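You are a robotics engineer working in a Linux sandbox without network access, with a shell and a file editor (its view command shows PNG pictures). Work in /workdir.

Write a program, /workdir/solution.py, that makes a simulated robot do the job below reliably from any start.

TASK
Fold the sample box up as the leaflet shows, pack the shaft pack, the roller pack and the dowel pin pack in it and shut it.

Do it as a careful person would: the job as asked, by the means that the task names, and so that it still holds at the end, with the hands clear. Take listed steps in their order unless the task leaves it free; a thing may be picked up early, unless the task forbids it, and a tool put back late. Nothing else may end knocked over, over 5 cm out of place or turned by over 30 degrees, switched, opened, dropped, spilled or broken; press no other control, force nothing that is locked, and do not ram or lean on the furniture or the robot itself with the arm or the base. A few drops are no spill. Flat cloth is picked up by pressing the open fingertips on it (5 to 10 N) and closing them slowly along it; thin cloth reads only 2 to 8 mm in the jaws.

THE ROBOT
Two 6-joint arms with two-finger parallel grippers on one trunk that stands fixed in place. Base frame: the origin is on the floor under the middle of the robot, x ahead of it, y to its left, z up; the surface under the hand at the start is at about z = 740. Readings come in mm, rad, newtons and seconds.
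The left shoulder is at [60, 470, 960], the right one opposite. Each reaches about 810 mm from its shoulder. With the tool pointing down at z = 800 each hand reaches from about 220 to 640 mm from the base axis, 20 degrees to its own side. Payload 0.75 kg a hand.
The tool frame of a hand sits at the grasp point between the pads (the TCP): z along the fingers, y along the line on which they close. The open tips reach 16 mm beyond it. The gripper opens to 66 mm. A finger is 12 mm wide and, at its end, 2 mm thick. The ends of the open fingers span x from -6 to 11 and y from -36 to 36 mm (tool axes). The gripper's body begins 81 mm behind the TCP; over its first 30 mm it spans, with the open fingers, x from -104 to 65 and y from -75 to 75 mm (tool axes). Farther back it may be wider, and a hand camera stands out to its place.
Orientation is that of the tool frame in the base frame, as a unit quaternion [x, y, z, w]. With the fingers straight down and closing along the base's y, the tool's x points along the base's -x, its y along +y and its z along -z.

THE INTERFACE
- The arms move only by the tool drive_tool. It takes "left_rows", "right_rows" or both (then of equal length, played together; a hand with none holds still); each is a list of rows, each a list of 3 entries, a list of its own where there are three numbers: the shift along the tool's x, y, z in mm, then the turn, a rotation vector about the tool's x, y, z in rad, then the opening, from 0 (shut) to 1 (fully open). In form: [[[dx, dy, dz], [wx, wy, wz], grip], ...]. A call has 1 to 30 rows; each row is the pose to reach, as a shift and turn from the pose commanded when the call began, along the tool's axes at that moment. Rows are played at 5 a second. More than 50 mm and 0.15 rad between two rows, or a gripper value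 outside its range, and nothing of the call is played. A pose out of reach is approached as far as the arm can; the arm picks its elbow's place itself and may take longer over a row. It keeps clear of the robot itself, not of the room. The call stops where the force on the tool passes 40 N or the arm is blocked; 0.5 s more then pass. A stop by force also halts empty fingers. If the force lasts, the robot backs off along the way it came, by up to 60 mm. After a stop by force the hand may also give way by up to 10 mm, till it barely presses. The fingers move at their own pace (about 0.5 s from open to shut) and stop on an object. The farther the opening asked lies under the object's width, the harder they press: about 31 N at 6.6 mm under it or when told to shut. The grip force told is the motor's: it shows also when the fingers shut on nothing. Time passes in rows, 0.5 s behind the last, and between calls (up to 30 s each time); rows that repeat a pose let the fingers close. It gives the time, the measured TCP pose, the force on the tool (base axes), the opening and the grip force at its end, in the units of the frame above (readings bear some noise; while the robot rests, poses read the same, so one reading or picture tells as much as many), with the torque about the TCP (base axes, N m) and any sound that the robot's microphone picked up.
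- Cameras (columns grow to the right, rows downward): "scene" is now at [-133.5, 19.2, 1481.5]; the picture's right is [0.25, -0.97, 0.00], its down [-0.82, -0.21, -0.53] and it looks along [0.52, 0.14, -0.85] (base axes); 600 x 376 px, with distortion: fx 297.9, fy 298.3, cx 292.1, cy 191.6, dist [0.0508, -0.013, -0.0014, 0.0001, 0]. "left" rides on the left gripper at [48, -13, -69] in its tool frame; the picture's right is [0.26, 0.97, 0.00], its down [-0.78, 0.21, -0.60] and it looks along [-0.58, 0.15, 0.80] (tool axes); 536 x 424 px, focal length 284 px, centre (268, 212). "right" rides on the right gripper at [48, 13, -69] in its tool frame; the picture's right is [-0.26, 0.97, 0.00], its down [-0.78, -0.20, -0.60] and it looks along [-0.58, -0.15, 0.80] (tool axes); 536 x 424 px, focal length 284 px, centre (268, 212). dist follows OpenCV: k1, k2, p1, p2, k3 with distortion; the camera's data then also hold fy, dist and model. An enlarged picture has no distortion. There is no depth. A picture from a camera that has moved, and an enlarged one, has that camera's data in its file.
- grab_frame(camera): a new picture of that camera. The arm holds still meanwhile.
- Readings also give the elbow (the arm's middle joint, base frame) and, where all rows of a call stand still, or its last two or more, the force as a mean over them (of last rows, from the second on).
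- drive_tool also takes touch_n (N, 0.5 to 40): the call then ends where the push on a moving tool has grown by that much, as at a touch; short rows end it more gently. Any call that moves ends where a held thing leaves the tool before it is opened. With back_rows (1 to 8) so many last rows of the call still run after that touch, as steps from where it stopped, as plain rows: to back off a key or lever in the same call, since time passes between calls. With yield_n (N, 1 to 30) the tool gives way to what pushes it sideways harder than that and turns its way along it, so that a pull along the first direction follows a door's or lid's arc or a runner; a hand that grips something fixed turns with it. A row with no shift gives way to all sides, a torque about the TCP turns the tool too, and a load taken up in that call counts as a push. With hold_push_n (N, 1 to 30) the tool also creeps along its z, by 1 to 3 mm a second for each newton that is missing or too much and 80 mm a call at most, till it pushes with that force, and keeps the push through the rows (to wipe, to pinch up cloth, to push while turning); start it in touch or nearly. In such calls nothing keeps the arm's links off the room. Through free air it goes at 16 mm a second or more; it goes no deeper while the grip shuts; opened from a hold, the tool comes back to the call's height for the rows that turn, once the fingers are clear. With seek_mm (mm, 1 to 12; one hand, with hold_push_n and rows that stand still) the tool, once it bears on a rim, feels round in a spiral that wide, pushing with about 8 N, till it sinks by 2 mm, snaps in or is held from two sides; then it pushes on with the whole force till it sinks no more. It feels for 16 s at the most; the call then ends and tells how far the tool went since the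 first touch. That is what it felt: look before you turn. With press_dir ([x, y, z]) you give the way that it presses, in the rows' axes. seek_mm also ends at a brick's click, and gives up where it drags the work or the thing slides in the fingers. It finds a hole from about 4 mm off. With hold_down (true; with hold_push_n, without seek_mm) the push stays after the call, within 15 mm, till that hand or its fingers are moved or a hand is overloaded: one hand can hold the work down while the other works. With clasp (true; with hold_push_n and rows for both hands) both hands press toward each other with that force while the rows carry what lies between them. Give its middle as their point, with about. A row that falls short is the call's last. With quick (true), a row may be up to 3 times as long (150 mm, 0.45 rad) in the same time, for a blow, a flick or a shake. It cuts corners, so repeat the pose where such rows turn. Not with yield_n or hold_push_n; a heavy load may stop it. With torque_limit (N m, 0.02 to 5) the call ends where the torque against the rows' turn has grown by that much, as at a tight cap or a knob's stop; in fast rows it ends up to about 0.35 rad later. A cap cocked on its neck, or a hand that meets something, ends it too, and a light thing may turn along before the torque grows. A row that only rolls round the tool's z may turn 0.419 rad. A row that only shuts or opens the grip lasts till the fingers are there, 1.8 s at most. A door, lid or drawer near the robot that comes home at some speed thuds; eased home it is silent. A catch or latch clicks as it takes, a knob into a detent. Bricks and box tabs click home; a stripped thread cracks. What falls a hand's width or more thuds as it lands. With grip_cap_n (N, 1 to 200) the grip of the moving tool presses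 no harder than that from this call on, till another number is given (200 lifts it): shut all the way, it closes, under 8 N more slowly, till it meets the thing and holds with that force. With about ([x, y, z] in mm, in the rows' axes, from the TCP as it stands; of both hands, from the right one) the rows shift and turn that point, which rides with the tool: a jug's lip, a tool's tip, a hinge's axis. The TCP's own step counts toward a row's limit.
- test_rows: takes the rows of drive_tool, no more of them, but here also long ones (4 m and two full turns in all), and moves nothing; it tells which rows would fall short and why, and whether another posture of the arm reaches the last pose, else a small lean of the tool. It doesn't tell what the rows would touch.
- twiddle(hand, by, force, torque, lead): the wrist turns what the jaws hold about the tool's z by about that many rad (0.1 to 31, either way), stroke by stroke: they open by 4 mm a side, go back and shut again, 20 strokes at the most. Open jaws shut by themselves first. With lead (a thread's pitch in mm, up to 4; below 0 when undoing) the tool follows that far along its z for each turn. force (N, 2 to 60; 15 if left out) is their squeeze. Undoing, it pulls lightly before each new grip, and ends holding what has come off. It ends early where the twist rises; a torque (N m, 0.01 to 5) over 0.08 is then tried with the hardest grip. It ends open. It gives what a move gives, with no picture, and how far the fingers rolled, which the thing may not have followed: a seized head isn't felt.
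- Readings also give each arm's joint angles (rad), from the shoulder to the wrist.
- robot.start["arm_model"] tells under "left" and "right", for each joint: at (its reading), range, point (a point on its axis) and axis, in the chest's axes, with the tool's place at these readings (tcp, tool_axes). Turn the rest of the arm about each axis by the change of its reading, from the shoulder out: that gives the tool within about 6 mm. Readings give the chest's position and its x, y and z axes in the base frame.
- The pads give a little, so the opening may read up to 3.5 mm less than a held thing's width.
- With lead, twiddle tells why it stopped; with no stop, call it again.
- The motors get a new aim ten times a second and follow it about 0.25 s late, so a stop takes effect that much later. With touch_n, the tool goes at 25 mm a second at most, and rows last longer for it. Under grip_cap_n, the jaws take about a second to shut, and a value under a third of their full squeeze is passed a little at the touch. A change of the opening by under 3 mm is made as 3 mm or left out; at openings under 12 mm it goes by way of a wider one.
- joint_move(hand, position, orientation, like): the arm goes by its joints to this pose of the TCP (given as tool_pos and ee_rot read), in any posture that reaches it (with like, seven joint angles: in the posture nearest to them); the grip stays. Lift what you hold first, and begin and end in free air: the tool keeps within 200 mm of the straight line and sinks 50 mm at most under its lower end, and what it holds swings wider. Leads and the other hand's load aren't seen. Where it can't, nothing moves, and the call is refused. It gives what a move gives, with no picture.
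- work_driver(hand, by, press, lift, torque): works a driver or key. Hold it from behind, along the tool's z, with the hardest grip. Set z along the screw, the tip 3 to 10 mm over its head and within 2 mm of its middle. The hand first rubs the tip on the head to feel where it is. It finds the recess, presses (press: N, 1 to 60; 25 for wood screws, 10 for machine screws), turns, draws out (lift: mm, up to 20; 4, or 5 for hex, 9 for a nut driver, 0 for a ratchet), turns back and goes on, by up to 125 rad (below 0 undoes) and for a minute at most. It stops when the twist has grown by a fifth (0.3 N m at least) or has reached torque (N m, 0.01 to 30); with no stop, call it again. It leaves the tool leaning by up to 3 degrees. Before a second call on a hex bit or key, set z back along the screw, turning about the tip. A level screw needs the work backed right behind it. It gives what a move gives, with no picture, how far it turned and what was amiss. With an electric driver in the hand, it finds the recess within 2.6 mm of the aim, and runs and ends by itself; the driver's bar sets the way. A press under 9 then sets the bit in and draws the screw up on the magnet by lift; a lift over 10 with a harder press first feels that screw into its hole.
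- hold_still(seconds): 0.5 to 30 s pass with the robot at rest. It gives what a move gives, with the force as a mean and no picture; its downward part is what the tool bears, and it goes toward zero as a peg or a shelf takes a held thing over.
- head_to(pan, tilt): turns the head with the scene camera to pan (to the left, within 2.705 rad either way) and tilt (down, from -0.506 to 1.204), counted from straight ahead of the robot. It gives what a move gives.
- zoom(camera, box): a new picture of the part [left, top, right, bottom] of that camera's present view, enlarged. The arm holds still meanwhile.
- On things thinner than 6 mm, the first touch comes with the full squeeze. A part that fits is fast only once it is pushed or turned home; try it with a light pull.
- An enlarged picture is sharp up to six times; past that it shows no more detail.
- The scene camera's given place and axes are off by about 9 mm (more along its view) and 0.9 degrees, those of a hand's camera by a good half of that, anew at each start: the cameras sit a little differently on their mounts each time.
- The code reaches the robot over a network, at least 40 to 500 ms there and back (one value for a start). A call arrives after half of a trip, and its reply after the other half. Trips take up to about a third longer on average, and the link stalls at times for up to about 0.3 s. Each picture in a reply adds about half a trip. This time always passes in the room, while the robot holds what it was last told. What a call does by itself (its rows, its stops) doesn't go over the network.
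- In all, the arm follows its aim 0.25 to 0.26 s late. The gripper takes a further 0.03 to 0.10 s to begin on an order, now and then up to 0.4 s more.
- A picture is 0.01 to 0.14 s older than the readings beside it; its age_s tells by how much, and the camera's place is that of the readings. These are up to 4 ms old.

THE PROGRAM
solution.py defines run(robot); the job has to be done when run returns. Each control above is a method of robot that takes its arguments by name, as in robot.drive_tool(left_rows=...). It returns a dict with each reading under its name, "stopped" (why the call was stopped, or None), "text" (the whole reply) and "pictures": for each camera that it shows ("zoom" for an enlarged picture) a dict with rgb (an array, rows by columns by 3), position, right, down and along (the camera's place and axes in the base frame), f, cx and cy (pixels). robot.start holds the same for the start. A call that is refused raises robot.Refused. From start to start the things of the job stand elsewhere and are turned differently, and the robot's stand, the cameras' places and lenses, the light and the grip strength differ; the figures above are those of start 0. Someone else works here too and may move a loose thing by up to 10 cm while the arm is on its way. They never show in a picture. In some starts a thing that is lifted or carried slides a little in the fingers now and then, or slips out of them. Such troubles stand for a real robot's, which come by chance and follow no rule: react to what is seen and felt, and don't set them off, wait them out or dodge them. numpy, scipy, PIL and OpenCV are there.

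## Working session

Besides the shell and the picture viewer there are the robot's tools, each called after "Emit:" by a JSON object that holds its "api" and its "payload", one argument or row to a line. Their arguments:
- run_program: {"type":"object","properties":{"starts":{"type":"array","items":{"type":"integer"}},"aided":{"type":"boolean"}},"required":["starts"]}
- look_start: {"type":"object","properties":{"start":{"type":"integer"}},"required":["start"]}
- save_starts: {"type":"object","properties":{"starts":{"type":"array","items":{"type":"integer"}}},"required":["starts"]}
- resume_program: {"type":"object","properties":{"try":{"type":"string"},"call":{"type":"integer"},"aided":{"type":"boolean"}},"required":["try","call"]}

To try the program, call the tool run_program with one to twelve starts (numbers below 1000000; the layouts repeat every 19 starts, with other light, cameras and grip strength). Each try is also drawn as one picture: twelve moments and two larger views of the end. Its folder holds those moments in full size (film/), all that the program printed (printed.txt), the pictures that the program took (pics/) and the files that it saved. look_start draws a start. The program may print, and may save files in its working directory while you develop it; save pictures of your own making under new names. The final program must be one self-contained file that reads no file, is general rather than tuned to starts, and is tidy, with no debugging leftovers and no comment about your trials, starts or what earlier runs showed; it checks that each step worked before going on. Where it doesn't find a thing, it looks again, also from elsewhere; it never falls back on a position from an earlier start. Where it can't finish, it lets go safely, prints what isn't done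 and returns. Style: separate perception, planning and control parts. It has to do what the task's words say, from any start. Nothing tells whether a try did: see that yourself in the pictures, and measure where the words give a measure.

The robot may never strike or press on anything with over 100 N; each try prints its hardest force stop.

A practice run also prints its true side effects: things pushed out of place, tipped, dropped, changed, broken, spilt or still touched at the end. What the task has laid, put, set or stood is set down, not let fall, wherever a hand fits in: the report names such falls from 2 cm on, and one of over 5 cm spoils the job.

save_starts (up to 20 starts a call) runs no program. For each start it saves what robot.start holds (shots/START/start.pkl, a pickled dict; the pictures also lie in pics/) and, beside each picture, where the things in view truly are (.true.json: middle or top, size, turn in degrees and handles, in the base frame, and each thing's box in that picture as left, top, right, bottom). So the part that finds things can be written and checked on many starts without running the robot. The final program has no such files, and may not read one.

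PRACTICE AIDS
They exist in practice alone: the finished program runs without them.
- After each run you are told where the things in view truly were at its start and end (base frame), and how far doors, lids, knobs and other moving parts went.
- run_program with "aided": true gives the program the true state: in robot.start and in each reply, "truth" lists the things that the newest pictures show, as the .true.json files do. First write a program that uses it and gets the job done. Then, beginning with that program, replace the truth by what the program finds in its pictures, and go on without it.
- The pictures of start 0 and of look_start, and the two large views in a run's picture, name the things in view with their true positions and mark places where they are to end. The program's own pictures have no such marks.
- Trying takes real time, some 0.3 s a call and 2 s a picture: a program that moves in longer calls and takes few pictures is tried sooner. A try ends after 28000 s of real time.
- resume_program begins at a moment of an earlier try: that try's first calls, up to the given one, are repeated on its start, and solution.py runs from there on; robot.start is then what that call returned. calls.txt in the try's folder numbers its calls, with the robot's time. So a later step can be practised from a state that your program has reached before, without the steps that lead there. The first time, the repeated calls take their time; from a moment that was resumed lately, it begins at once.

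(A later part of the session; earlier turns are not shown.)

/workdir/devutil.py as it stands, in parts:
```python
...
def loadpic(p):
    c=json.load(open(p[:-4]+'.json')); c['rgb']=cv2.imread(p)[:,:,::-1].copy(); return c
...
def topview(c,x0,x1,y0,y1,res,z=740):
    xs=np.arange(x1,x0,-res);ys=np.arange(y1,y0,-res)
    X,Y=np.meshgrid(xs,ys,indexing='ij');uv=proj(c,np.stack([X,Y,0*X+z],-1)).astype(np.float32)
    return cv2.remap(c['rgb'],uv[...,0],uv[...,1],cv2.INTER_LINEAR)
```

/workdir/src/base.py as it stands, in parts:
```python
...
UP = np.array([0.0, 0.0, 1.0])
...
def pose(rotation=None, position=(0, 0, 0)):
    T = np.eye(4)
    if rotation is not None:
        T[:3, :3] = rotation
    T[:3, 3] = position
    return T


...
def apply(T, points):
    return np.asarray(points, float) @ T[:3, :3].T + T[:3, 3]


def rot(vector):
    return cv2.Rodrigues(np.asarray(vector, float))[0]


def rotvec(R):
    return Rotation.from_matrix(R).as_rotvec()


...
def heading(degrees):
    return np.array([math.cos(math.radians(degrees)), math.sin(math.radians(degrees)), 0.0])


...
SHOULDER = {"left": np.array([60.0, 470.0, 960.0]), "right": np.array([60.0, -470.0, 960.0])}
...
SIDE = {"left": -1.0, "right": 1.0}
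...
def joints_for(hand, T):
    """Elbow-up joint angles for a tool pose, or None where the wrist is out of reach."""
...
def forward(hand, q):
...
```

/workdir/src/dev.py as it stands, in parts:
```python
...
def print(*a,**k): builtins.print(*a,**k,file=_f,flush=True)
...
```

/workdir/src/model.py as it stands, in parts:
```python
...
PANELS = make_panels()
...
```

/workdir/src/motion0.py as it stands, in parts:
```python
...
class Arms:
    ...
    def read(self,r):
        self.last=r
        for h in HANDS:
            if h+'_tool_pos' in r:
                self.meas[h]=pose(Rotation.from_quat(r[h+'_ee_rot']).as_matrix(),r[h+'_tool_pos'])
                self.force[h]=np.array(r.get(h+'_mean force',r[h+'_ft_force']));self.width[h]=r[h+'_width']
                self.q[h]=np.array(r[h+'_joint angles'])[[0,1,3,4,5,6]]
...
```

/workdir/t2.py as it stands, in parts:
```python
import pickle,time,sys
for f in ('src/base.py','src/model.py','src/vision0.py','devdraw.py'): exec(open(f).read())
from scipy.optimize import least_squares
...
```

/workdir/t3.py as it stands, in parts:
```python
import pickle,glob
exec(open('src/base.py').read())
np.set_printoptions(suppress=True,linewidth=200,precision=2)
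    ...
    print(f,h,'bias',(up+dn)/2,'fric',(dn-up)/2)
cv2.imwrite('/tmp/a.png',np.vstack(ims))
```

View /workdir/start0/pics/000_scene.png

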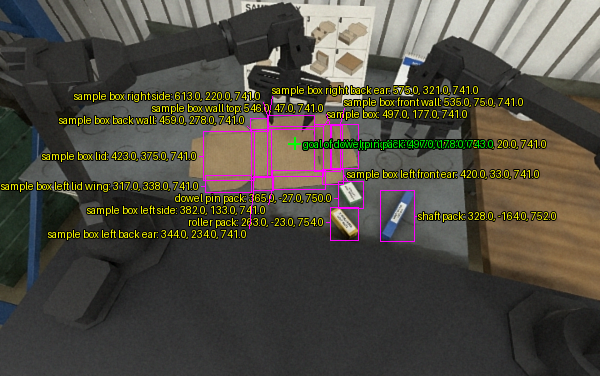

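```bash
cd /workdir && ls runs/011_start8 runs/011_start8/film pics; cat runs/011_start8/log.txt; nproc; free -g
```

```text
pics:

runs/011_start8:
calls.txt
film
film.png
fit002_left.png
fit004_left.png
fit006_left.png
fit008_left.png
fit010_left.png
fit012_left.png
fit014_left.png
fit016_left.png
fit018_left.png
fit020_left.png
fit022_left.png
fit024_left.png
fit026_left.png
fit028_left.png
fit030_left.png
fit032_left.png
fit034_left.png
fit036_left.png
fit038_left.png
log.txt
pics
printed.txt
solution.py

runs/011_start8/film:
00_0s.png
01_8s.png
02_17s.png
03_17s.png
04_22s.png
05_29s.png
06_36s.png
07_42s.png
08_51s.png
09_51s.png
10_74s.png
11_74s.png
#1 cal l t=1.5 tipbox=[-87.9  55.5 127. ] d=[0.5 0.3 2. ] a=[ 0.  -0.1  0.4] F=[ 8. -3. -2.] w=66.0 g=0.1
  #2  left s=0.71 n=119 z=4 [450.2 286.4] 1.7  | T [452.0, 286.0, 741.0] 2.0 0 
#3 cal l t=3.7 tipbox=[-51.3  22.  123.1] d=[-0.2  0.6 -0.5] a=[-0.2 -0.1 -0.3] F=[-8.  4. -1.] w=66.0 g=0.0
  #4  left s=0.85 n=141 z=5 [453.7 283.4] 1.4  | T [452.0, 286.0, 741.0] 2.0 0 
#5 cal l t=8.0 tipbox=[ 45.2 111.8 133.4] d=[-0.4 -0.2  0.4] a=[ 0.  -0.1 -0.3] F=[ 9.  0. -1.] w=66.0 g=0.1
  #6  left s=0.65 n=110 z=2 [453.8 283.2] 1.5  | T [452.0, 286.0, 741.0] 2.0 0 
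#7 cal l t=12.6 tipbox=[-245.3   56.8  154.9] d=[-0.  -1.   2.9] a=[-0.9 -0.2  0.1] F=[ 3. -6. -0.] w=66.0 g=0.1
  #8  left s=0.70 n=134 z=6 [452.2 283.8] 1.6  | T [452.0, 286.0, 741.0] 2.0 0 
#9 cal l t=16.7 tipbox=[ 86.5 161.3 145.2] d=[-0.4  1.4 -1.3] a=[0.3 0.2 0.1] F=[-12.  -0.  -1.] w=66.0 g=0.0
  #10  left s=0.70 n=155 z=3 [452.3 283.6] 1.4  | T [452.0, 286.0, 741.0] 2.0 0 
#11 cal l t=20.1 tipbox=[-65.7  60.4 115.4] d=[-0.2  0.7 -0. ] a=[-0.3 -0.  -0.2] F=[10. -2. -3.] w=66.0 g=0.0
  #12  left s=0.89 n=139 z=0 [452.1 283.7] 1.4  | T [452.0, 286.0, 741.0] 2.0 0 
#13 cal l t=22.5 tipbox=[ -8.3  93.3 115.6] d=[-0.1 -0.8 -0.3] a=[-0.2  0.1  0.1] F=[-9.  2. -0.] w=66.0 g=0.1
  #14  left s=0.77 n=113 z=1 [452.2 283.7] 1.4  | T [452.0, 286.0, 741.0] 2.0 0 
[-0.01 -0.    0.01  0.04 -0.01  0.03 -3.29 -0.03 10.52 -0.   -0.   -0.    0.01] [0.01 0.   0.   0.   0.   0.01 0.56 0.59 0.59 0.   0.   0.01 0.  ]
#15 above l t=24.6 tipbox=[-122.1    0.1   63.9] d=[1.4 0.1 1.9] a=[ 0.  -0.2  0.3] F=[ 6. -5. -4.] w=66.0 g=0.1
  #16  left s=0.80 n=96 z=1 [452.4 283.7] 1.4  | T [452.0, 286.0, 741.0] 2.0 0 
#17 near l t=26.4 tipbox=[-125.4    0.9   14.1] d=[-1.9  0.8  0.1] a=[-0.  -0.1 -0.1] F=[ 2. -0.  4.] w=66.0 g=0.1
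  #18  left s=0.84 n=95 z=1 [452.3 283.7] 1.4  | T [452.0, 286.0, 741.0] 2.0 0 
#19 down l t=28.7 tipbox=[-123.3    0.8    2.2] d=[0.2 0.8 7.2] a=[-0.1 -0.4  1.1] F=[-10.   8.  30.] w=64.2 g=0.0
  #20  left s=0.82 n=91 z=4 [454.7 282.4] 1.7  | T [455.0, 285.0, 741.0] 2.0 0 
#21 pinch l t=31.4 tipbox=[-120.7    1.8    2.3] d=[ 5.2 -0.1  7.3] a=[-0.5 -0.8  1. ] F=[-13.  10.  28.] w=54.1 g=3.7
  #22  left s=0.82 n=82 z=1 [455.6 282. ] 1.8  | T [456.0, 285.0, 741.0] 2.0 0 
#23 phi3 l t=33.2 tipbox=[-120.4    0.9    4.7] d=[3.  1.  6.9] a=[ 0.  -0.3  0.9] F=[-13.  10.  24.] w=53.9 g=2.7
  #24  left s=0.79 n=66 z=1 [456.8 281.2] 2.1 sideL=5 | T [457.0, 284.0, 741.0] 3.0 0 sideL=5
#25 phi10 l t=35.5 tipbox=[-120.3    1.2    7.8] d=[2.6 1.3 6.1] a=[-0.1 -0.5  0.9] F=[-11.   8.  21.] w=53.9 g=3.1
  #26  left s=0.74 n=61 z=1 [457.6 280.6] 2.3 sideL=12 | T [458.0, 284.0, 741.0] 3.0 0 sideL=12
#27 phi20 l t=38.5 tipbox=[-119.7    1.8   12.6] d=[1.7 1.9 5.3] a=[ 0.2 -0.3  0.7] F=[-11.   8.  19.] w=53.2 g=4.7
  #28  left s=0.70 n=56 z=1 [458.  280.3] 2.3 sideL=23 | T [459.0, 283.0, 741.0] 3.0 0 sideL=23
#29 phi30 l t=41.6 tipbox=[-117.1    0.1   13. ] d=[2.  0.2 0.5] a=[ 0.  -0.1  0.3] F=[-3.  2.  3.] w=24.6 g=0.0
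  #30  left s=0.81 n=39 z=1 [456.7 280.4] 2.3 sideL=8 | T [457.0, 283.0, 742.0] 3.0 0 sideL=6
#31 phi40 l t=44.1 tipbox=[-114.9   -0.8   16.7] d=[ 0.9 -0.7 -0.5] a=[ 0.1 -0.5  0.1] F=[-7.  3.  2.] w=0.0 g=17.9
  #32  left NOFIT [456.7 280.4] 2.3 sideL=24~22 | T [457.0, 283.0, 742.0] 3.0 0 sideL=6
#33 open l t=50.6 tipbox=[-117.6   -1.7   23.9] d=[-1.7 -1.8  6.7] a=[0.5 0.6 0.4] F=[-7.  3. 18.] w=62.0 g=0.0
  #34  left s=0.84 n=73 z=3 [460.5 279.9] 2.8 sideL=7 | T [461.0, 283.0, 742.0] 3.0 0 sideL=6
  #36  left s=0.78 n=81 z=8 [461.5 280.1] 2.8 sideL=6 | T [464.0, 284.0, 742.0] 3.0 0 sideL=6
  #38  left s=0.79 n=83 z=3 [461.8 280.2] 2.8 sideL=6 | T [464.0, 284.0, 742.0] 3.0 0 sideL=6
2
               total        used        free      shared  buff/cache   available
Mem:               3           0           3           0           0           3
Swap:              0           0           0
```

```bash
cd /workdir && cat devutil.py mont.py && python3 - <<'E'
import json,glob
f=sorted(glob.glob('shots/5/**/*.true.json',recursive=True));print(f)
d=json.load(open([x for x in f if 'scene' in x][0]))
for t in (d if isinstance(d,list) else d.get('things',d)): print(t)
E
ls *.png runs
```

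```text
import json,numpy as np,cv2
def loadpic(p):
    c=json.load(open(p[:-4]+'.json')); c['rgb']=cv2.imread(p)[:,:,::-1].copy(); return c
def proj(c,P):
    P=np.asarray(P,float); R=np.array([c['right'],c['down'],c['along']]); q=(P-np.array(c['position']))@R.T
    x=q[...,0]/q[...,2];y=q[...,1]/q[...,2]
    if c.get('dist') is not None:
        k1,k2,p1,p2,k3=c['dist'];r2=x*x+y*y;f=1+k1*r2+k2*r2*r2+k3*r2**3
        x,y=x*f+2*p1*x*y+p2*(r2+2*x*x),y*f+p1*(r2+2*y*y)+2*p2*x*y
    return np.stack([c['f']*x+c['cx'],c.get('fy',c['f'])*y+c['cy']],-1)
def topview(c,x0,x1,y0,y1,res,z=740):
    xs=np.arange(x1,x0,-res);ys=np.arange(y1,y0,-res)
    X,Y=np.meshgrid(xs,ys,indexing='ij');uv=proj(c,np.stack([X,Y,0*X+z],-1)).astype(np.float32)
    return cv2.remap(c['rgb'],uv[...,0],uv[...,1],cv2.INTER_LINEAR)
import sys
from PIL import Image, ImageDraw
import os
def mont(files,out,cols=2,scale=1.0,label=True):
    ims=[Image.open(f).convert('RGB') for f in files]
    ims=[im.resize((int(im.width*scale),int(im.height*scale)),Image.LANCZOS) for im in ims]
    w=max(i.width for i in ims);h=max(i.height for i in ims)
    rows=(len(ims)+cols-1)//cols
    W=Image.new('RGB',(w*cols,h*rows))
    for i,im in enumerate(ims):
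        if label: ImageDraw.Draw(im).text((3,3),os.path.basename(files[i]),fill=(255,255,0))
        W.paste(im,((i%cols)*w,(i//cols)*h))
    W.save(out)
if __name__=='__main__':
    mont(sys.argv[4:],sys.argv[1],int(sys.argv[2]),float(sys.argv[3]))
['shots/5/pics/000_left.true.json', 'shots/5/pics/000_right.true.json', 'shots/5/pics/000_scene.true.json']
{'name': 'sample box', 'centre': [344.0, 237.0, 741.0], 'size': [193.0, 163.0, 3.0], 'yaw': 10.0, 'tilt': 0, 'foot_top_z': [740.0, 743.0], 'box': [211, 200, 260, 248]}
{'name': 'shaft pack', 'centre': [411.0, -79.0, 752.0], 'size': [164.0, 24.0, 24.0], 'yaw': -54.0, 'tilt': 0, 'foot_top_z': [740.0, 764.0], 'box': [304, 198, 344, 224]}
{'name': 'sample box inside', 'top': [343.0, 239.0, 743.0], 'size': [166.0, 126.0], 'yaw': 10.0}
{'name': 'roller pack', 'centre': [259.0, -85.0, 754.0], 'size': [86.0, 30.0, 28.0], 'yaw': -133.0, 'tilt': 0, 'foot_top_z': [740.0, 768.0], 'box': [313, 235, 340, 261]}
{'name': 'dowel pin pack', 'centre': [251.0, -273.0, 750.0], 'size': [70.0, 44.0, 20.0], 'yaw': -162.0, 'tilt': 0, 'foot_top_z': [740.0, 760.0], 'box': [373, 243, 397, 266]}
{'name': 'sample box inner wall', 'centre': [372.0, 72.0, 741.0], 'handles': [[375.0, 54.0, 741.0]], 'moves': 'turns', 'axis': [-0.99, -0.17, 0.0], 'pivot': [367.0, 97.0, 741.0], 'now': -0.0, 'shut_open': [90.0, 0.0], 'box': [275, 199, 292, 242]}
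{'name': 'sample box wall top', 'centre': [367.0, 101.0, 741.0], 'moves': 'turns', 'axis': [-0.99, -0.17, 0.0], 'pivot': [366.0, 104.0, 741.0], 'now': -0.0, 'shut_open': [90.0, 0.0], 'box': [273, 199, 277, 242]}
{'name': 'sample box front wall', 'centre': [362.0, 130.0, 741.0], 'moves': 'turns', 'axis': [-0.99, -0.17, 0.0], 'pivot': [357.0, 156.0, 741.0], 'now': -0.0, 'shut_open': [90.0, 0.0], 'box': [260, 198, 275, 244]}
{'name': 'sample box left front ear', 'centre': [240.0, 110.0, 741.0], 'handles': [[255.0, 90.0, 741.0]], 'moves': 'turns', 'axis': [-0.99, -0.17, 0.0], 'pivot': [235.0, 139.0, 741.0], 'now': -0.0, 'shut_open': [90.0, 0.0], 'box': [259, 243, 277, 256]}
{'name': 'sample box left side', 'centre': [222.0, 216.0, 741.0], 'moves': 'turns', 'axis': [-0.17, 0.99, 0.0], 'pivot': [248.0, 221.0, 741.0], 'now': 0.0, 'shut_open': [90.0, 0.0], 'box': [211, 244, 259, 255]}
{'name': 'sample box right front ear', 'centre': [483.0, 152.0, 741.0], 'handles': [[483.0, 129.0, 741.0]], 'moves': 'turns', 'axis': [-0.99, -0.17, 0.0], 'pivot': [479.0, 181.0, 741.0], 'now': -0.0, 'shut_open': [90.0, 0.0], 'box': [259, 188, 274, 199]}
{'name': 'sample box right side', 'centre': [465.0, 258.0, 741.0], 'moves': 'turns', 'axis': [0.17, -0.99, 0.0], 'pivot': [439.0, 253.0, 741.0], 'now': 0.0, 'shut_open': [90.0, 0.0], 'box': [218, 189, 259, 202]}
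{'name': 'sample box back wall', 'centre': [325.0, 344.0, 741.0], 'moves': 'turns', 'axis': [0.99, 0.17, 0.0], 'pivot': [330.0, 317.0, 741.0], 'now': -0.0, 'shut_open': [90.0, 0.0], 'box': [194, 202, 217, 249]}
{'name': 'sample box left back ear', 'centre': [204.0, 322.0, 741.0], 'handles': [[211.0, 346.0, 741.0]], 'moves': 'turns', 'axis': [0.99, 0.17, 0.0], 'pivot': [208.0, 293.0, 741.0], 'now': 0.0, 'shut_open': [90.0, 0.0], 'box': [193, 248, 212, 252]}
{'name': 'leaflet', 'centre': [606.0, 296.0, 873.0], 'size': [420.0, 193.0, 265.0], 'yaw': -83.0, 'tilt': 0, 'foot_top_z': [740.0, 1005.0], 'box': [169, 105, 286, 188]}
{'name': 'sample box right back ear', 'centre': [447.0, 364.0, 741.0], 'handles': [[439.0, 385.0, 741.0]], 'moves': 'turns', 'axis': [0.99, 0.17, 0.0], 'pivot': [452.0, 335.0, 741.0], 'now': 0.0, 'shut_open': [90.0, 0.0], 'box': [202, 192, 219, 203]}
blank_rect.png

runs:
002_start4
003_start7
004_start8
005_start15
006_start15
007_start0
008_start0
009_start14
009_start7
010_start14
010_start7
011_start8
```

```bash
cd /workdir && cat > t4.py <<'E'
import json,glob,numpy as np,pickle
for s in range(19):
    T={}
    for f in glob.glob(f'shots/{s}/pics/*.true.json'):
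        for t in json.load(open(f)): T[t['name']]=t
    b=T['sample box'];l=T.get('leaflet')
    out=f"{s:2d} box {b['centre'][:2]} {b['yaw']:4.0f}"
    if l:
        a=np.radians(l['yaw']);d=np.array([np.cos(a),np.sin(a)]);n=np.array([d[1],-d[0]]);n=n if n[0]<0 else -n
        c=np.array(l['centre'][:2])+n*l['size'][1]/2
        out+=f" leaf {l['size']} yaw {l['yaw']:4.0f} foot {np.round(c-d*l['size'][0]/2)} {np.round(c+d*l['size'][0]/2)}"
    for k in('shaft pack','roller pack','dowel pin pack'):
        if k in T: out+=f" {k[0]}{[int(x) for x in T[k]['centre'][:2]]}{T[k]['yaw']:.0f}"
    print(out,[k for k in T if not k.startswith('sample') and 'pack' not in k and k!='leaflet'])
E
python3 t4.py
```

```text
Traceback (most recent call last):
  File "/workdir/t4.py", line 5, in <module>
    for t in json.load(open(f)): T[t['name']]=t
                                   ~^^^^^^^^
TypeError: string indices must be integers, not 'str'
```

```bash
cd /workdir && sed -i "s/for t in json.load(open(f)): /for t in json.load(open(f))['things']: /" t4.py && python3 t4.py
```

```text
 0 box [497.0, 177.0]   21 s[328, -164]-20 r[263, -23]-133 d[365, -27]38 []
 1 box [453.0, 269.0]   35 s[418, 27]-8 r[251, -64]-20 d[434, -85]-27 []
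 2 box [326.0, 174.0]   10 s[363, -95]-4 r[493, -212]82 d[573, -51]-159 []
 3 box [385.0, 99.0]  -24 s[461, -165]-92 r[276, -150]-6 d[228, -235]-16 []
 4 box [418.0, 340.0]   24 s[355, -15]52 r[518, 66]57 d[575, -43]76 ['new wheel']
 5 box [344.0, 237.0]   10 leaf [420.0, 193.0, 265.0] yaw  -83 foot [485. 493.] [536.  76.] s[411, -79]-54 r[259, -85]-133 d[251, -273]-162 []
 6 box [392.0, 124.0]   31 s[444, -102]18 r[311, -271]124 d[408, -222]106 []
 7 box [375.0, 147.0]    2 s[523, -166]-11 r[375, -222]-45 d[537, -327]166 []
 8 box [452.0, 286.0]    2 s[360, 72]2 r[487, -61]-93 d[596, -116]-76 []
 9 box [449.0, 279.0]   33 s[280, -40]128 r[406, -105]97 d[515, -56]-139 []
10 box [347.0, 102.0]  -10 s[576, -216]97 r[481, -209]160 d[258, -245]-124 []
11 box [406.0, 254.0]   14 s[493, -35]7 r[362, -108]89 d[549, -201]108 []
12 box [347.0, 155.0]  -19 s[289, -106]24 r[338, -238]174 d[514, -202]32 []
13 box [348.0, 208.0]   -8 s[524, -1]161 r[302, -178]-113 d[271, -68]-140 []
14 box [381.0, 134.0]    1 s[302, -165]-91 r[577, -126]-45 d[434, -125]-151 []
15 box [407.0, 132.0]   33 s[382, -106]-26 r[418, -284]133 d[551, -136]-80 []
16 box [407.0, 305.0]  -22 s[502, -29]148 r[329, -159]69 d[286, -16]-122 []
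17 box [293.0, 161.0]   -2 s[357, -91]-2 r[471, -175]-77 d[371, -287]67 []
18 box [320.0, 309.0]   11 s[296, 48]21 r[370, -101]-104 d[457, 37]105 []
```

```bash
cd /workdir && cat > t5.py <<'E'
import numpy as np,cv2
from devutil import *
exec(open('src/base.py').read());exec(open('src/model.py').read())
ims=[]
for s in range(19):
    c=loadpic(f'shots/{s}/pics/000_scene.png')
    im=topview(c,150,850,-550,650,3.0).copy()
    T=pose(rot(UP*math.radians(0)),[390,30,740])
    for p in PANELS.values():
        q=apply(T,np.pad(p.outline,((0,0),(0,1))))
        cv2.polylines(im,[np.stack([(650-q[:,1])/3,(850-q[:,0])/3],1).astype(np.int32)],True,(0,255,0),1)
    cv2.putText(im,str(s),(5,20),0,0.7,(255,255,0),2)
    ims.append(im)
ims.append(0*im)
cv2.imwrite('/tmp/a.png',np.vstack([np.hstack(ims[i:i+4]) for i in range(0,20,4)])[:,:,::-1])
E
python3 t5.py
```

```text
(no output)
```

View /tmp/a.png

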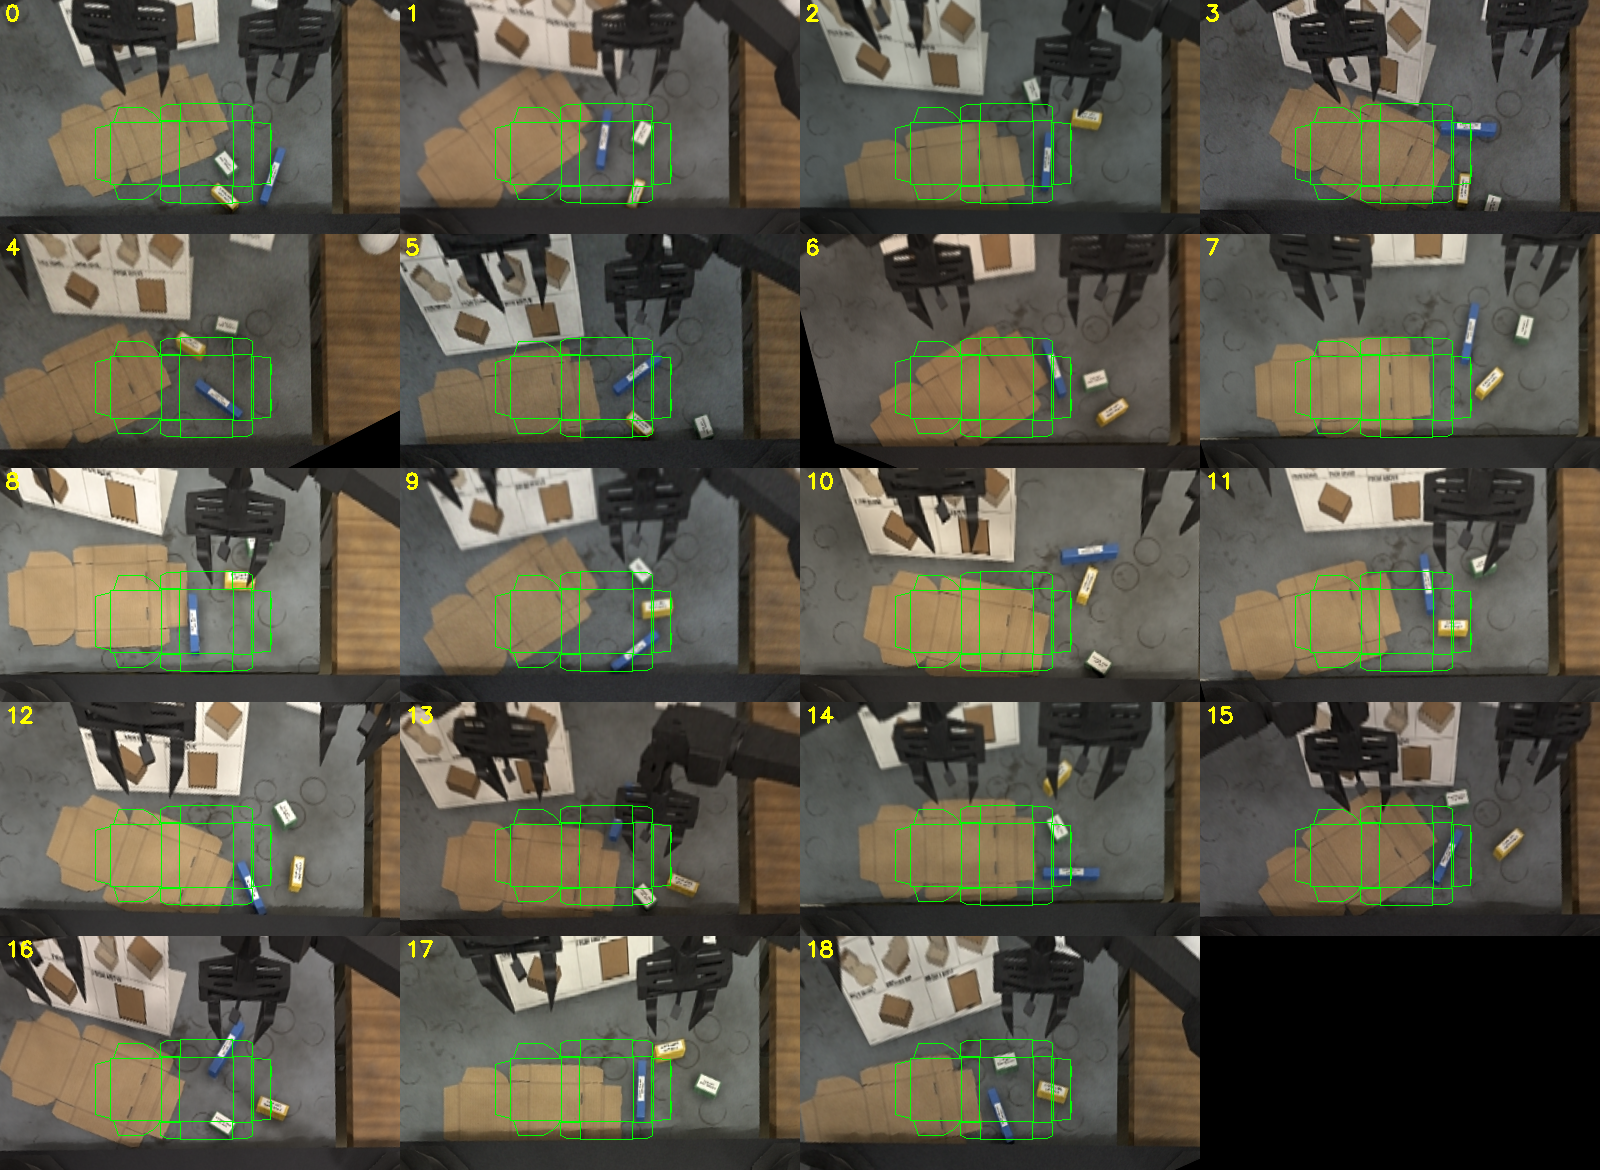

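```bash
cd /workdir && cat > t6.py <<'E'
import pickle
exec(open('src/base.py').read())
np.set_printoptions(suppress=True,linewidth=200,precision=2)
def jac(h,q):
    T=forward(h,q)[0];J=[]
    for k in range(6):
        d=np.zeros(6);d[k]=1e-5;U=forward(h,q+d)[0]
        J.append(np.r_[(U[:3,3]-T[:3,3])/1e3,rotvec(U[:3,:3]@T[:3,:3].T)]/1e-5)
    return np.array(J).T
rows=[]
for s in(14,7):
    D=pickle.load(open(f'runs/009_start{s}/data.pkl','rb'))
    d=D[0] if isinstance(D,list) else None
    print(type(D),len(D),d.keys() if hasattr(d,'keys') else [type(x) for x in d])
    break
E
python3 t6.py; grep -n "pickle\|data" runs/009_start14/solution.py | head
```

```text
<class 'list'> 48 [<class 'str'>, <class 'int'>, <class 'dict'>]
117:import pickle, time
210:    rng=np.random.default_rng(1); data=[]
214:        A.go(right=[(tool_at([400,30,950],aim(90,80,roll)),g)],hold=3); A.view([400,-40,960],150); data.append(('shape',A.n,dict(A.last)))
233:            data.append((h,A.cmd[h].copy(),r,p)); k+=1
234:    pickle.dump(data,open('data.pkl','wb'))
```

```bash
cd /workdir && cat > t6.py <<'E'
import pickle
exec(open('src/base.py').read())
np.set_printoptions(suppress=True,linewidth=200,precision=2)
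def jac(h,q):
    T=forward(h,q)[0];J=[]
    for k in range(6):
        d=np.zeros(6);d[k]=1e-5;U=forward(h,q+d)[0]
        J.append(np.r_[(U[:3,3]-T[:3,3])/1e3,rotvec(U[:3,:3]@T[:3,:3].T)]/1e-5)
    return np.array(J).T
rows=[]
for s in(14,7):
    for d in pickle.load(open(f'runs/009_start{s}/data.pkl','rb')):
        if d[0]=='shape':continue
        h,cmd,r,p=d
        q=np.delete(np.array(r[h+'_joint angles']),2); qc=joints_for(h,cmd)
        if qc is None or np.abs(qc-q).max()>0.1: continue
        tau=jac(h,q).T@np.r_[r[h+'_ft_force'],r[h+'_ft_torque']]
        T,e,w=forward(h,q);S=SHOULDER[h]
        rad=lambda p: (p-S)@heading(np.degrees(q[0])*SIDE[h])
        rows.append(np.r_[np.degrees(q-qc),tau,rad(e),rad(w),rad(T[:3,3]),s,h=='left'])
R=np.array(rows);print(R[::2])
for k in range(6):
    A=np.c_[np.radians(R[:,k]),np.ones(len(R))]
    if k==1:A=np.c_[A,R[:,12:15]/1e3]
    if k==2:A=np.c_[A,(R[:,13:15]-R[:,12:13])/1e3]
    c=np.linalg.lstsq(A,R[:,6+k],rcond=None)[0];print(k,c,np.std(A@c-R[:,6+k]),np.std(R[:,6+k]))
E
python3 t6.py
```

```text
[[  0.02   1.48   0.76  -0.19   0.1    0.08   0.29   2.6    2.42  -0.14   0.73   0.04 214.39 475.75 580.27  14.     0.  ]
 [ -0.17   0.46   0.87  -0.36  -0.21  -0.26   0.54   0.98   3.43  -0.64   2.09  -0.03 193.45 484.62 461.69  14.     0.  ]
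 [  0.19   2.13  -0.03  -0.54  -0.01   0.19  -0.95   0.42  -3.29   0.19  -3.14  -0.01 211.76 502.35 512.89  14.     0.  ]
 [  0.2    1.35   0.56  -0.14  -0.09   0.21   0.06   1.95   2.76  -0.04   1.6    0.03 257.65 556.03 535.21  14.     0.  ]
 [ -0.27   1.64   0.06  -0.03  -0.17  -0.29  -0.99   0.16  -2.86   0.18  -2.16   0.05 156.14 403.2  414.04  14.     0.  ]
 [ -0.28   2.74  -0.35  -0.12   0.58   0.13  -0.04   0.45  -3.43  -0.06  -3.02  -0.04 281.34 571.4  678.99  14.     0.  ]
 [ -0.01   0.31   0.83  -0.15  -0.07  -0.     0.46   0.57   3.13  -0.03   1.76   0.06 203.45 467.7  534.67  14.     0.  ]
 [ -0.16   1.72  -0.05  -0.1   -0.25  -0.42  -0.5    1.03  -2.31   0.25  -1.59   0.08  98.76 352.58 454.51  14.     0.  ]
 [  0.15   0.34   1.22   0.19  -0.18  -0.42   1.56   0.82   3.38  -0.22   2.49   0.04 273.78 551.68 622.17  14.     0.  ]
 [  0.     2.33   0.27   0.2    0.11  -0.22   1.05   0.23  -3.72   0.04  -3.08   0.04 252.42 545.76 646.77  14.     0.  ]
 [ -0.05   2.26   0.69  -0.17  -0.08  -0.37  -0.34   2.16  -0.31  -0.04  -1.17   0.03 255.15 536.53 595.3   14.     0.  ]
 [  0.12   1.3   -0.53   0.18   0.24   0.25   0.15  -0.65  -1.87   0.08  -0.93   0.05 200.01 467.72 428.3   14.     1.  ]
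 [ -0.21   1.73   0.19  -0.21   0.03  -0.13   0.06   1.08  -0.84   0.07  -0.82  -0.01 165.25 408.85 423.96  14.     1.  ]
 [  0.1    1.89   0.93  -0.08  -0.35   0.18  -0.19   1.88   0.36  -0.26  -0.92   0.   192.5  474.29 410.68  14.     1.  ]
 [ -0.07   0.23   0.92   0.1   -0.04  -0.31  -0.43   0.86   3.04   0.02   1.64   0.01 155.35 407.73 432.05  14.     1.  ]
 [ -0.08   1.72  -0.18   0.04   0.03  -0.17  -0.93  -0.67  -2.9   -0.32  -2.28   0.   258.64 551.97 516.35  14.     1.  ]
 [  0.25   0.11   0.3    0.05  -0.16   0.18  -0.32  -0.9   -0.96  -0.04  -0.05   0.07 100.78 336.45 343.96  14.     1.  ]
 [  0.19   1.6    0.14  -0.18  -0.32   0.45  -0.16   0.53  -2.13   0.03  -1.73   0.01 131.32 377.01 376.73  14.     1.  ]
 [  0.11   0.61   0.5   -0.14   0.11  -0.37   0.54   2.68   4.2   -0.08   3.58   0.01 295.17 593.72 537.56  14.     1.  ]
 [  0.03   0.09   1.41   0.11  -0.8   -0.14   0.11   1.84   4.08  -0.06   3.25   0.01 277.62 574.72 518.59  14.     1.  ]
 [ -0.27   1.28  -0.11   0.2   -0.07  -0.39  -0.21   0.46  -2.     0.06  -1.39   0.06  11.25 252.2  330.48  14.     1.  ]
 [  0.31  -0.05   0.32  -0.32   0.07   0.37  -0.15  -1.26  -1.3   -0.02  -0.07  -0.06  -6.79 245.58 301.2   14.     1.  ]
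 [  0.1    0.93   0.63  -0.17  -0.02  -0.13   0.4    0.89   1.91  -0.06   0.85   0.03 214.83 479.22 587.41   7.     0.  ]
 [  0.18   2.15   0.17  -0.21  -0.32   0.22  -1.61   0.03  -3.44   0.06  -3.07  -0.01 215.27 506.36 520.01   7.     0.  ]
 [  0.07   0.43   1.4   -0.14  -0.64  -0.04   1.17   0.8    2.73  -0.16   2.42   0.02 287.3  578.83 650.87   7.     0.  ]
 [ -0.03   1.9   -0.09  -0.28  -0.14   0.09  -0.71   0.95  -2.19   0.12  -1.98   0.05 160.85 408.92 420.85   7.     0.  ]
 [ -0.3    2.77  -0.37   0.28   0.47  -0.44  -0.13  -0.17  -3.48  -0.02  -3.06   0.01 285.91 578.6  686.37   7.     0.  ]
 [ -0.11   0.57   0.65   0.15  -0.09  -0.32   0.29   0.38   2.55  -0.09   1.47  -0.01 209.54 476.03 543.88   7.     0.  ]
 [ -0.12   1.6   -0.18  -0.32   0.01  -0.18  -1.1    1.11  -1.75   0.05  -1.39   0.07  99.62 354.4  458.25   7.     0.  ]
 [  0.2    0.29   1.33  -0.04  -0.54  -0.23   1.5    0.31   2.84  -0.14   2.36   0.02 277.87 559.04 632.4    7.     0.  ]
 [  0.02   2.5   -0.06   0.03   0.3   -0.4    0.27   0.04  -3.38  -0.14  -2.87   0.   258.8  554.   653.93   7.     0.  ]
 [  0.01   2.4    0.67  -0.24   0.02   0.08   0.24   3.2    1.09   0.05  -0.41   0.01 259.94 543.44 601.92   7.     0.  ]
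 [  0.04   0.5    0.77  -0.3   -0.1    0.31  -0.38   1.28   3.5   -0.28   2.43   0.03 252.77 543.57 567.01   7.     0.  ]
 [ -0.29   1.62   0.15  -0.08   0.01  -0.22  -0.76  -1.03  -2.99  -0.38  -2.    -0.02 247.85 537.2  500.8    7.     1.  ]
 [ -0.02   0.42  -0.27   0.06   0.39  -0.18   0.02  -1.02  -1.11   0.11  -0.17   0.05  92.66 326.64 333.15   7.     1.  ]
 [  0.07   1.6    0.01  -0.    -0.11  -0.05  -0.18   0.71  -1.43  -0.03  -1.42  -0.01 122.97 366.58 365.38   7.     1.  ]
 [  0.02   0.34   1.12   0.07  -0.52  -0.41   0.38   1.92   4.04  -0.15   3.17  -0.   285.15 579.03 523.55   7.     1.  ]
 [  0.22   1.18  -0.14  -0.16   0.38   0.31   0.1   -1.05  -2.03  -0.05  -0.94   0.02 230.14 488.64 519.4    7.     1.  ]
 [  0.35   0.08   0.75   0.02  -0.06   0.41   0.03   0.37   2.25   0.4    1.43   0.09  52.58 279.47 264.91   7.     1.  ]
 [ -0.14   0.05   1.17  -0.11  -0.53  -0.14  -0.07   0.88   2.87  -0.21   1.34   0.05 142.8  402.07 413.73   7.     1.  ]
 [  0.12   0.41   0.6   -0.34  -0.04   0.43   0.49   0.23   2.51  -0.26   1.35   0.07 144.96 406.17 419.61   7.     1.  ]
 [ -0.2    1.63   0.11  -0.16  -0.15  -0.48  -0.7    0.3   -2.68  -0.16  -1.68  -0.07 144.69 389.51 389.74   7.     1.  ]
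 [ -0.12   0.91  -0.22  -0.46   0.11   0.31  -0.39  -1.38  -2.59   0.2   -0.97  -0.07 178.15 402.06 456.31   7.     1.  ]
 [ -0.11   0.97   0.59   0.11   0.16  -0.06  -0.08   1.13   2.15   0.06   0.92   0.03 175.91 426.15 423.87   7.     1.  ]]
0 [45.48 -0.03] 0.525109751121993 0.543184602823111
1 [ 0.97 -1.74 -5.05  9.45 -2.02] 1.0016487988029177 1.0688396526676476
2 [254.39  -0.22   6.87 -10.53] 1.4326989366570015 2.6459782766930275
3 [11.2 -0. ] 0.16524687301365867 0.1698167729973068
4 [-126.6     0.04] 1.8417956440038221 1.9351811714696179
5 [0.33 0.01] 0.03993492463655371 0.03996531233553514
```

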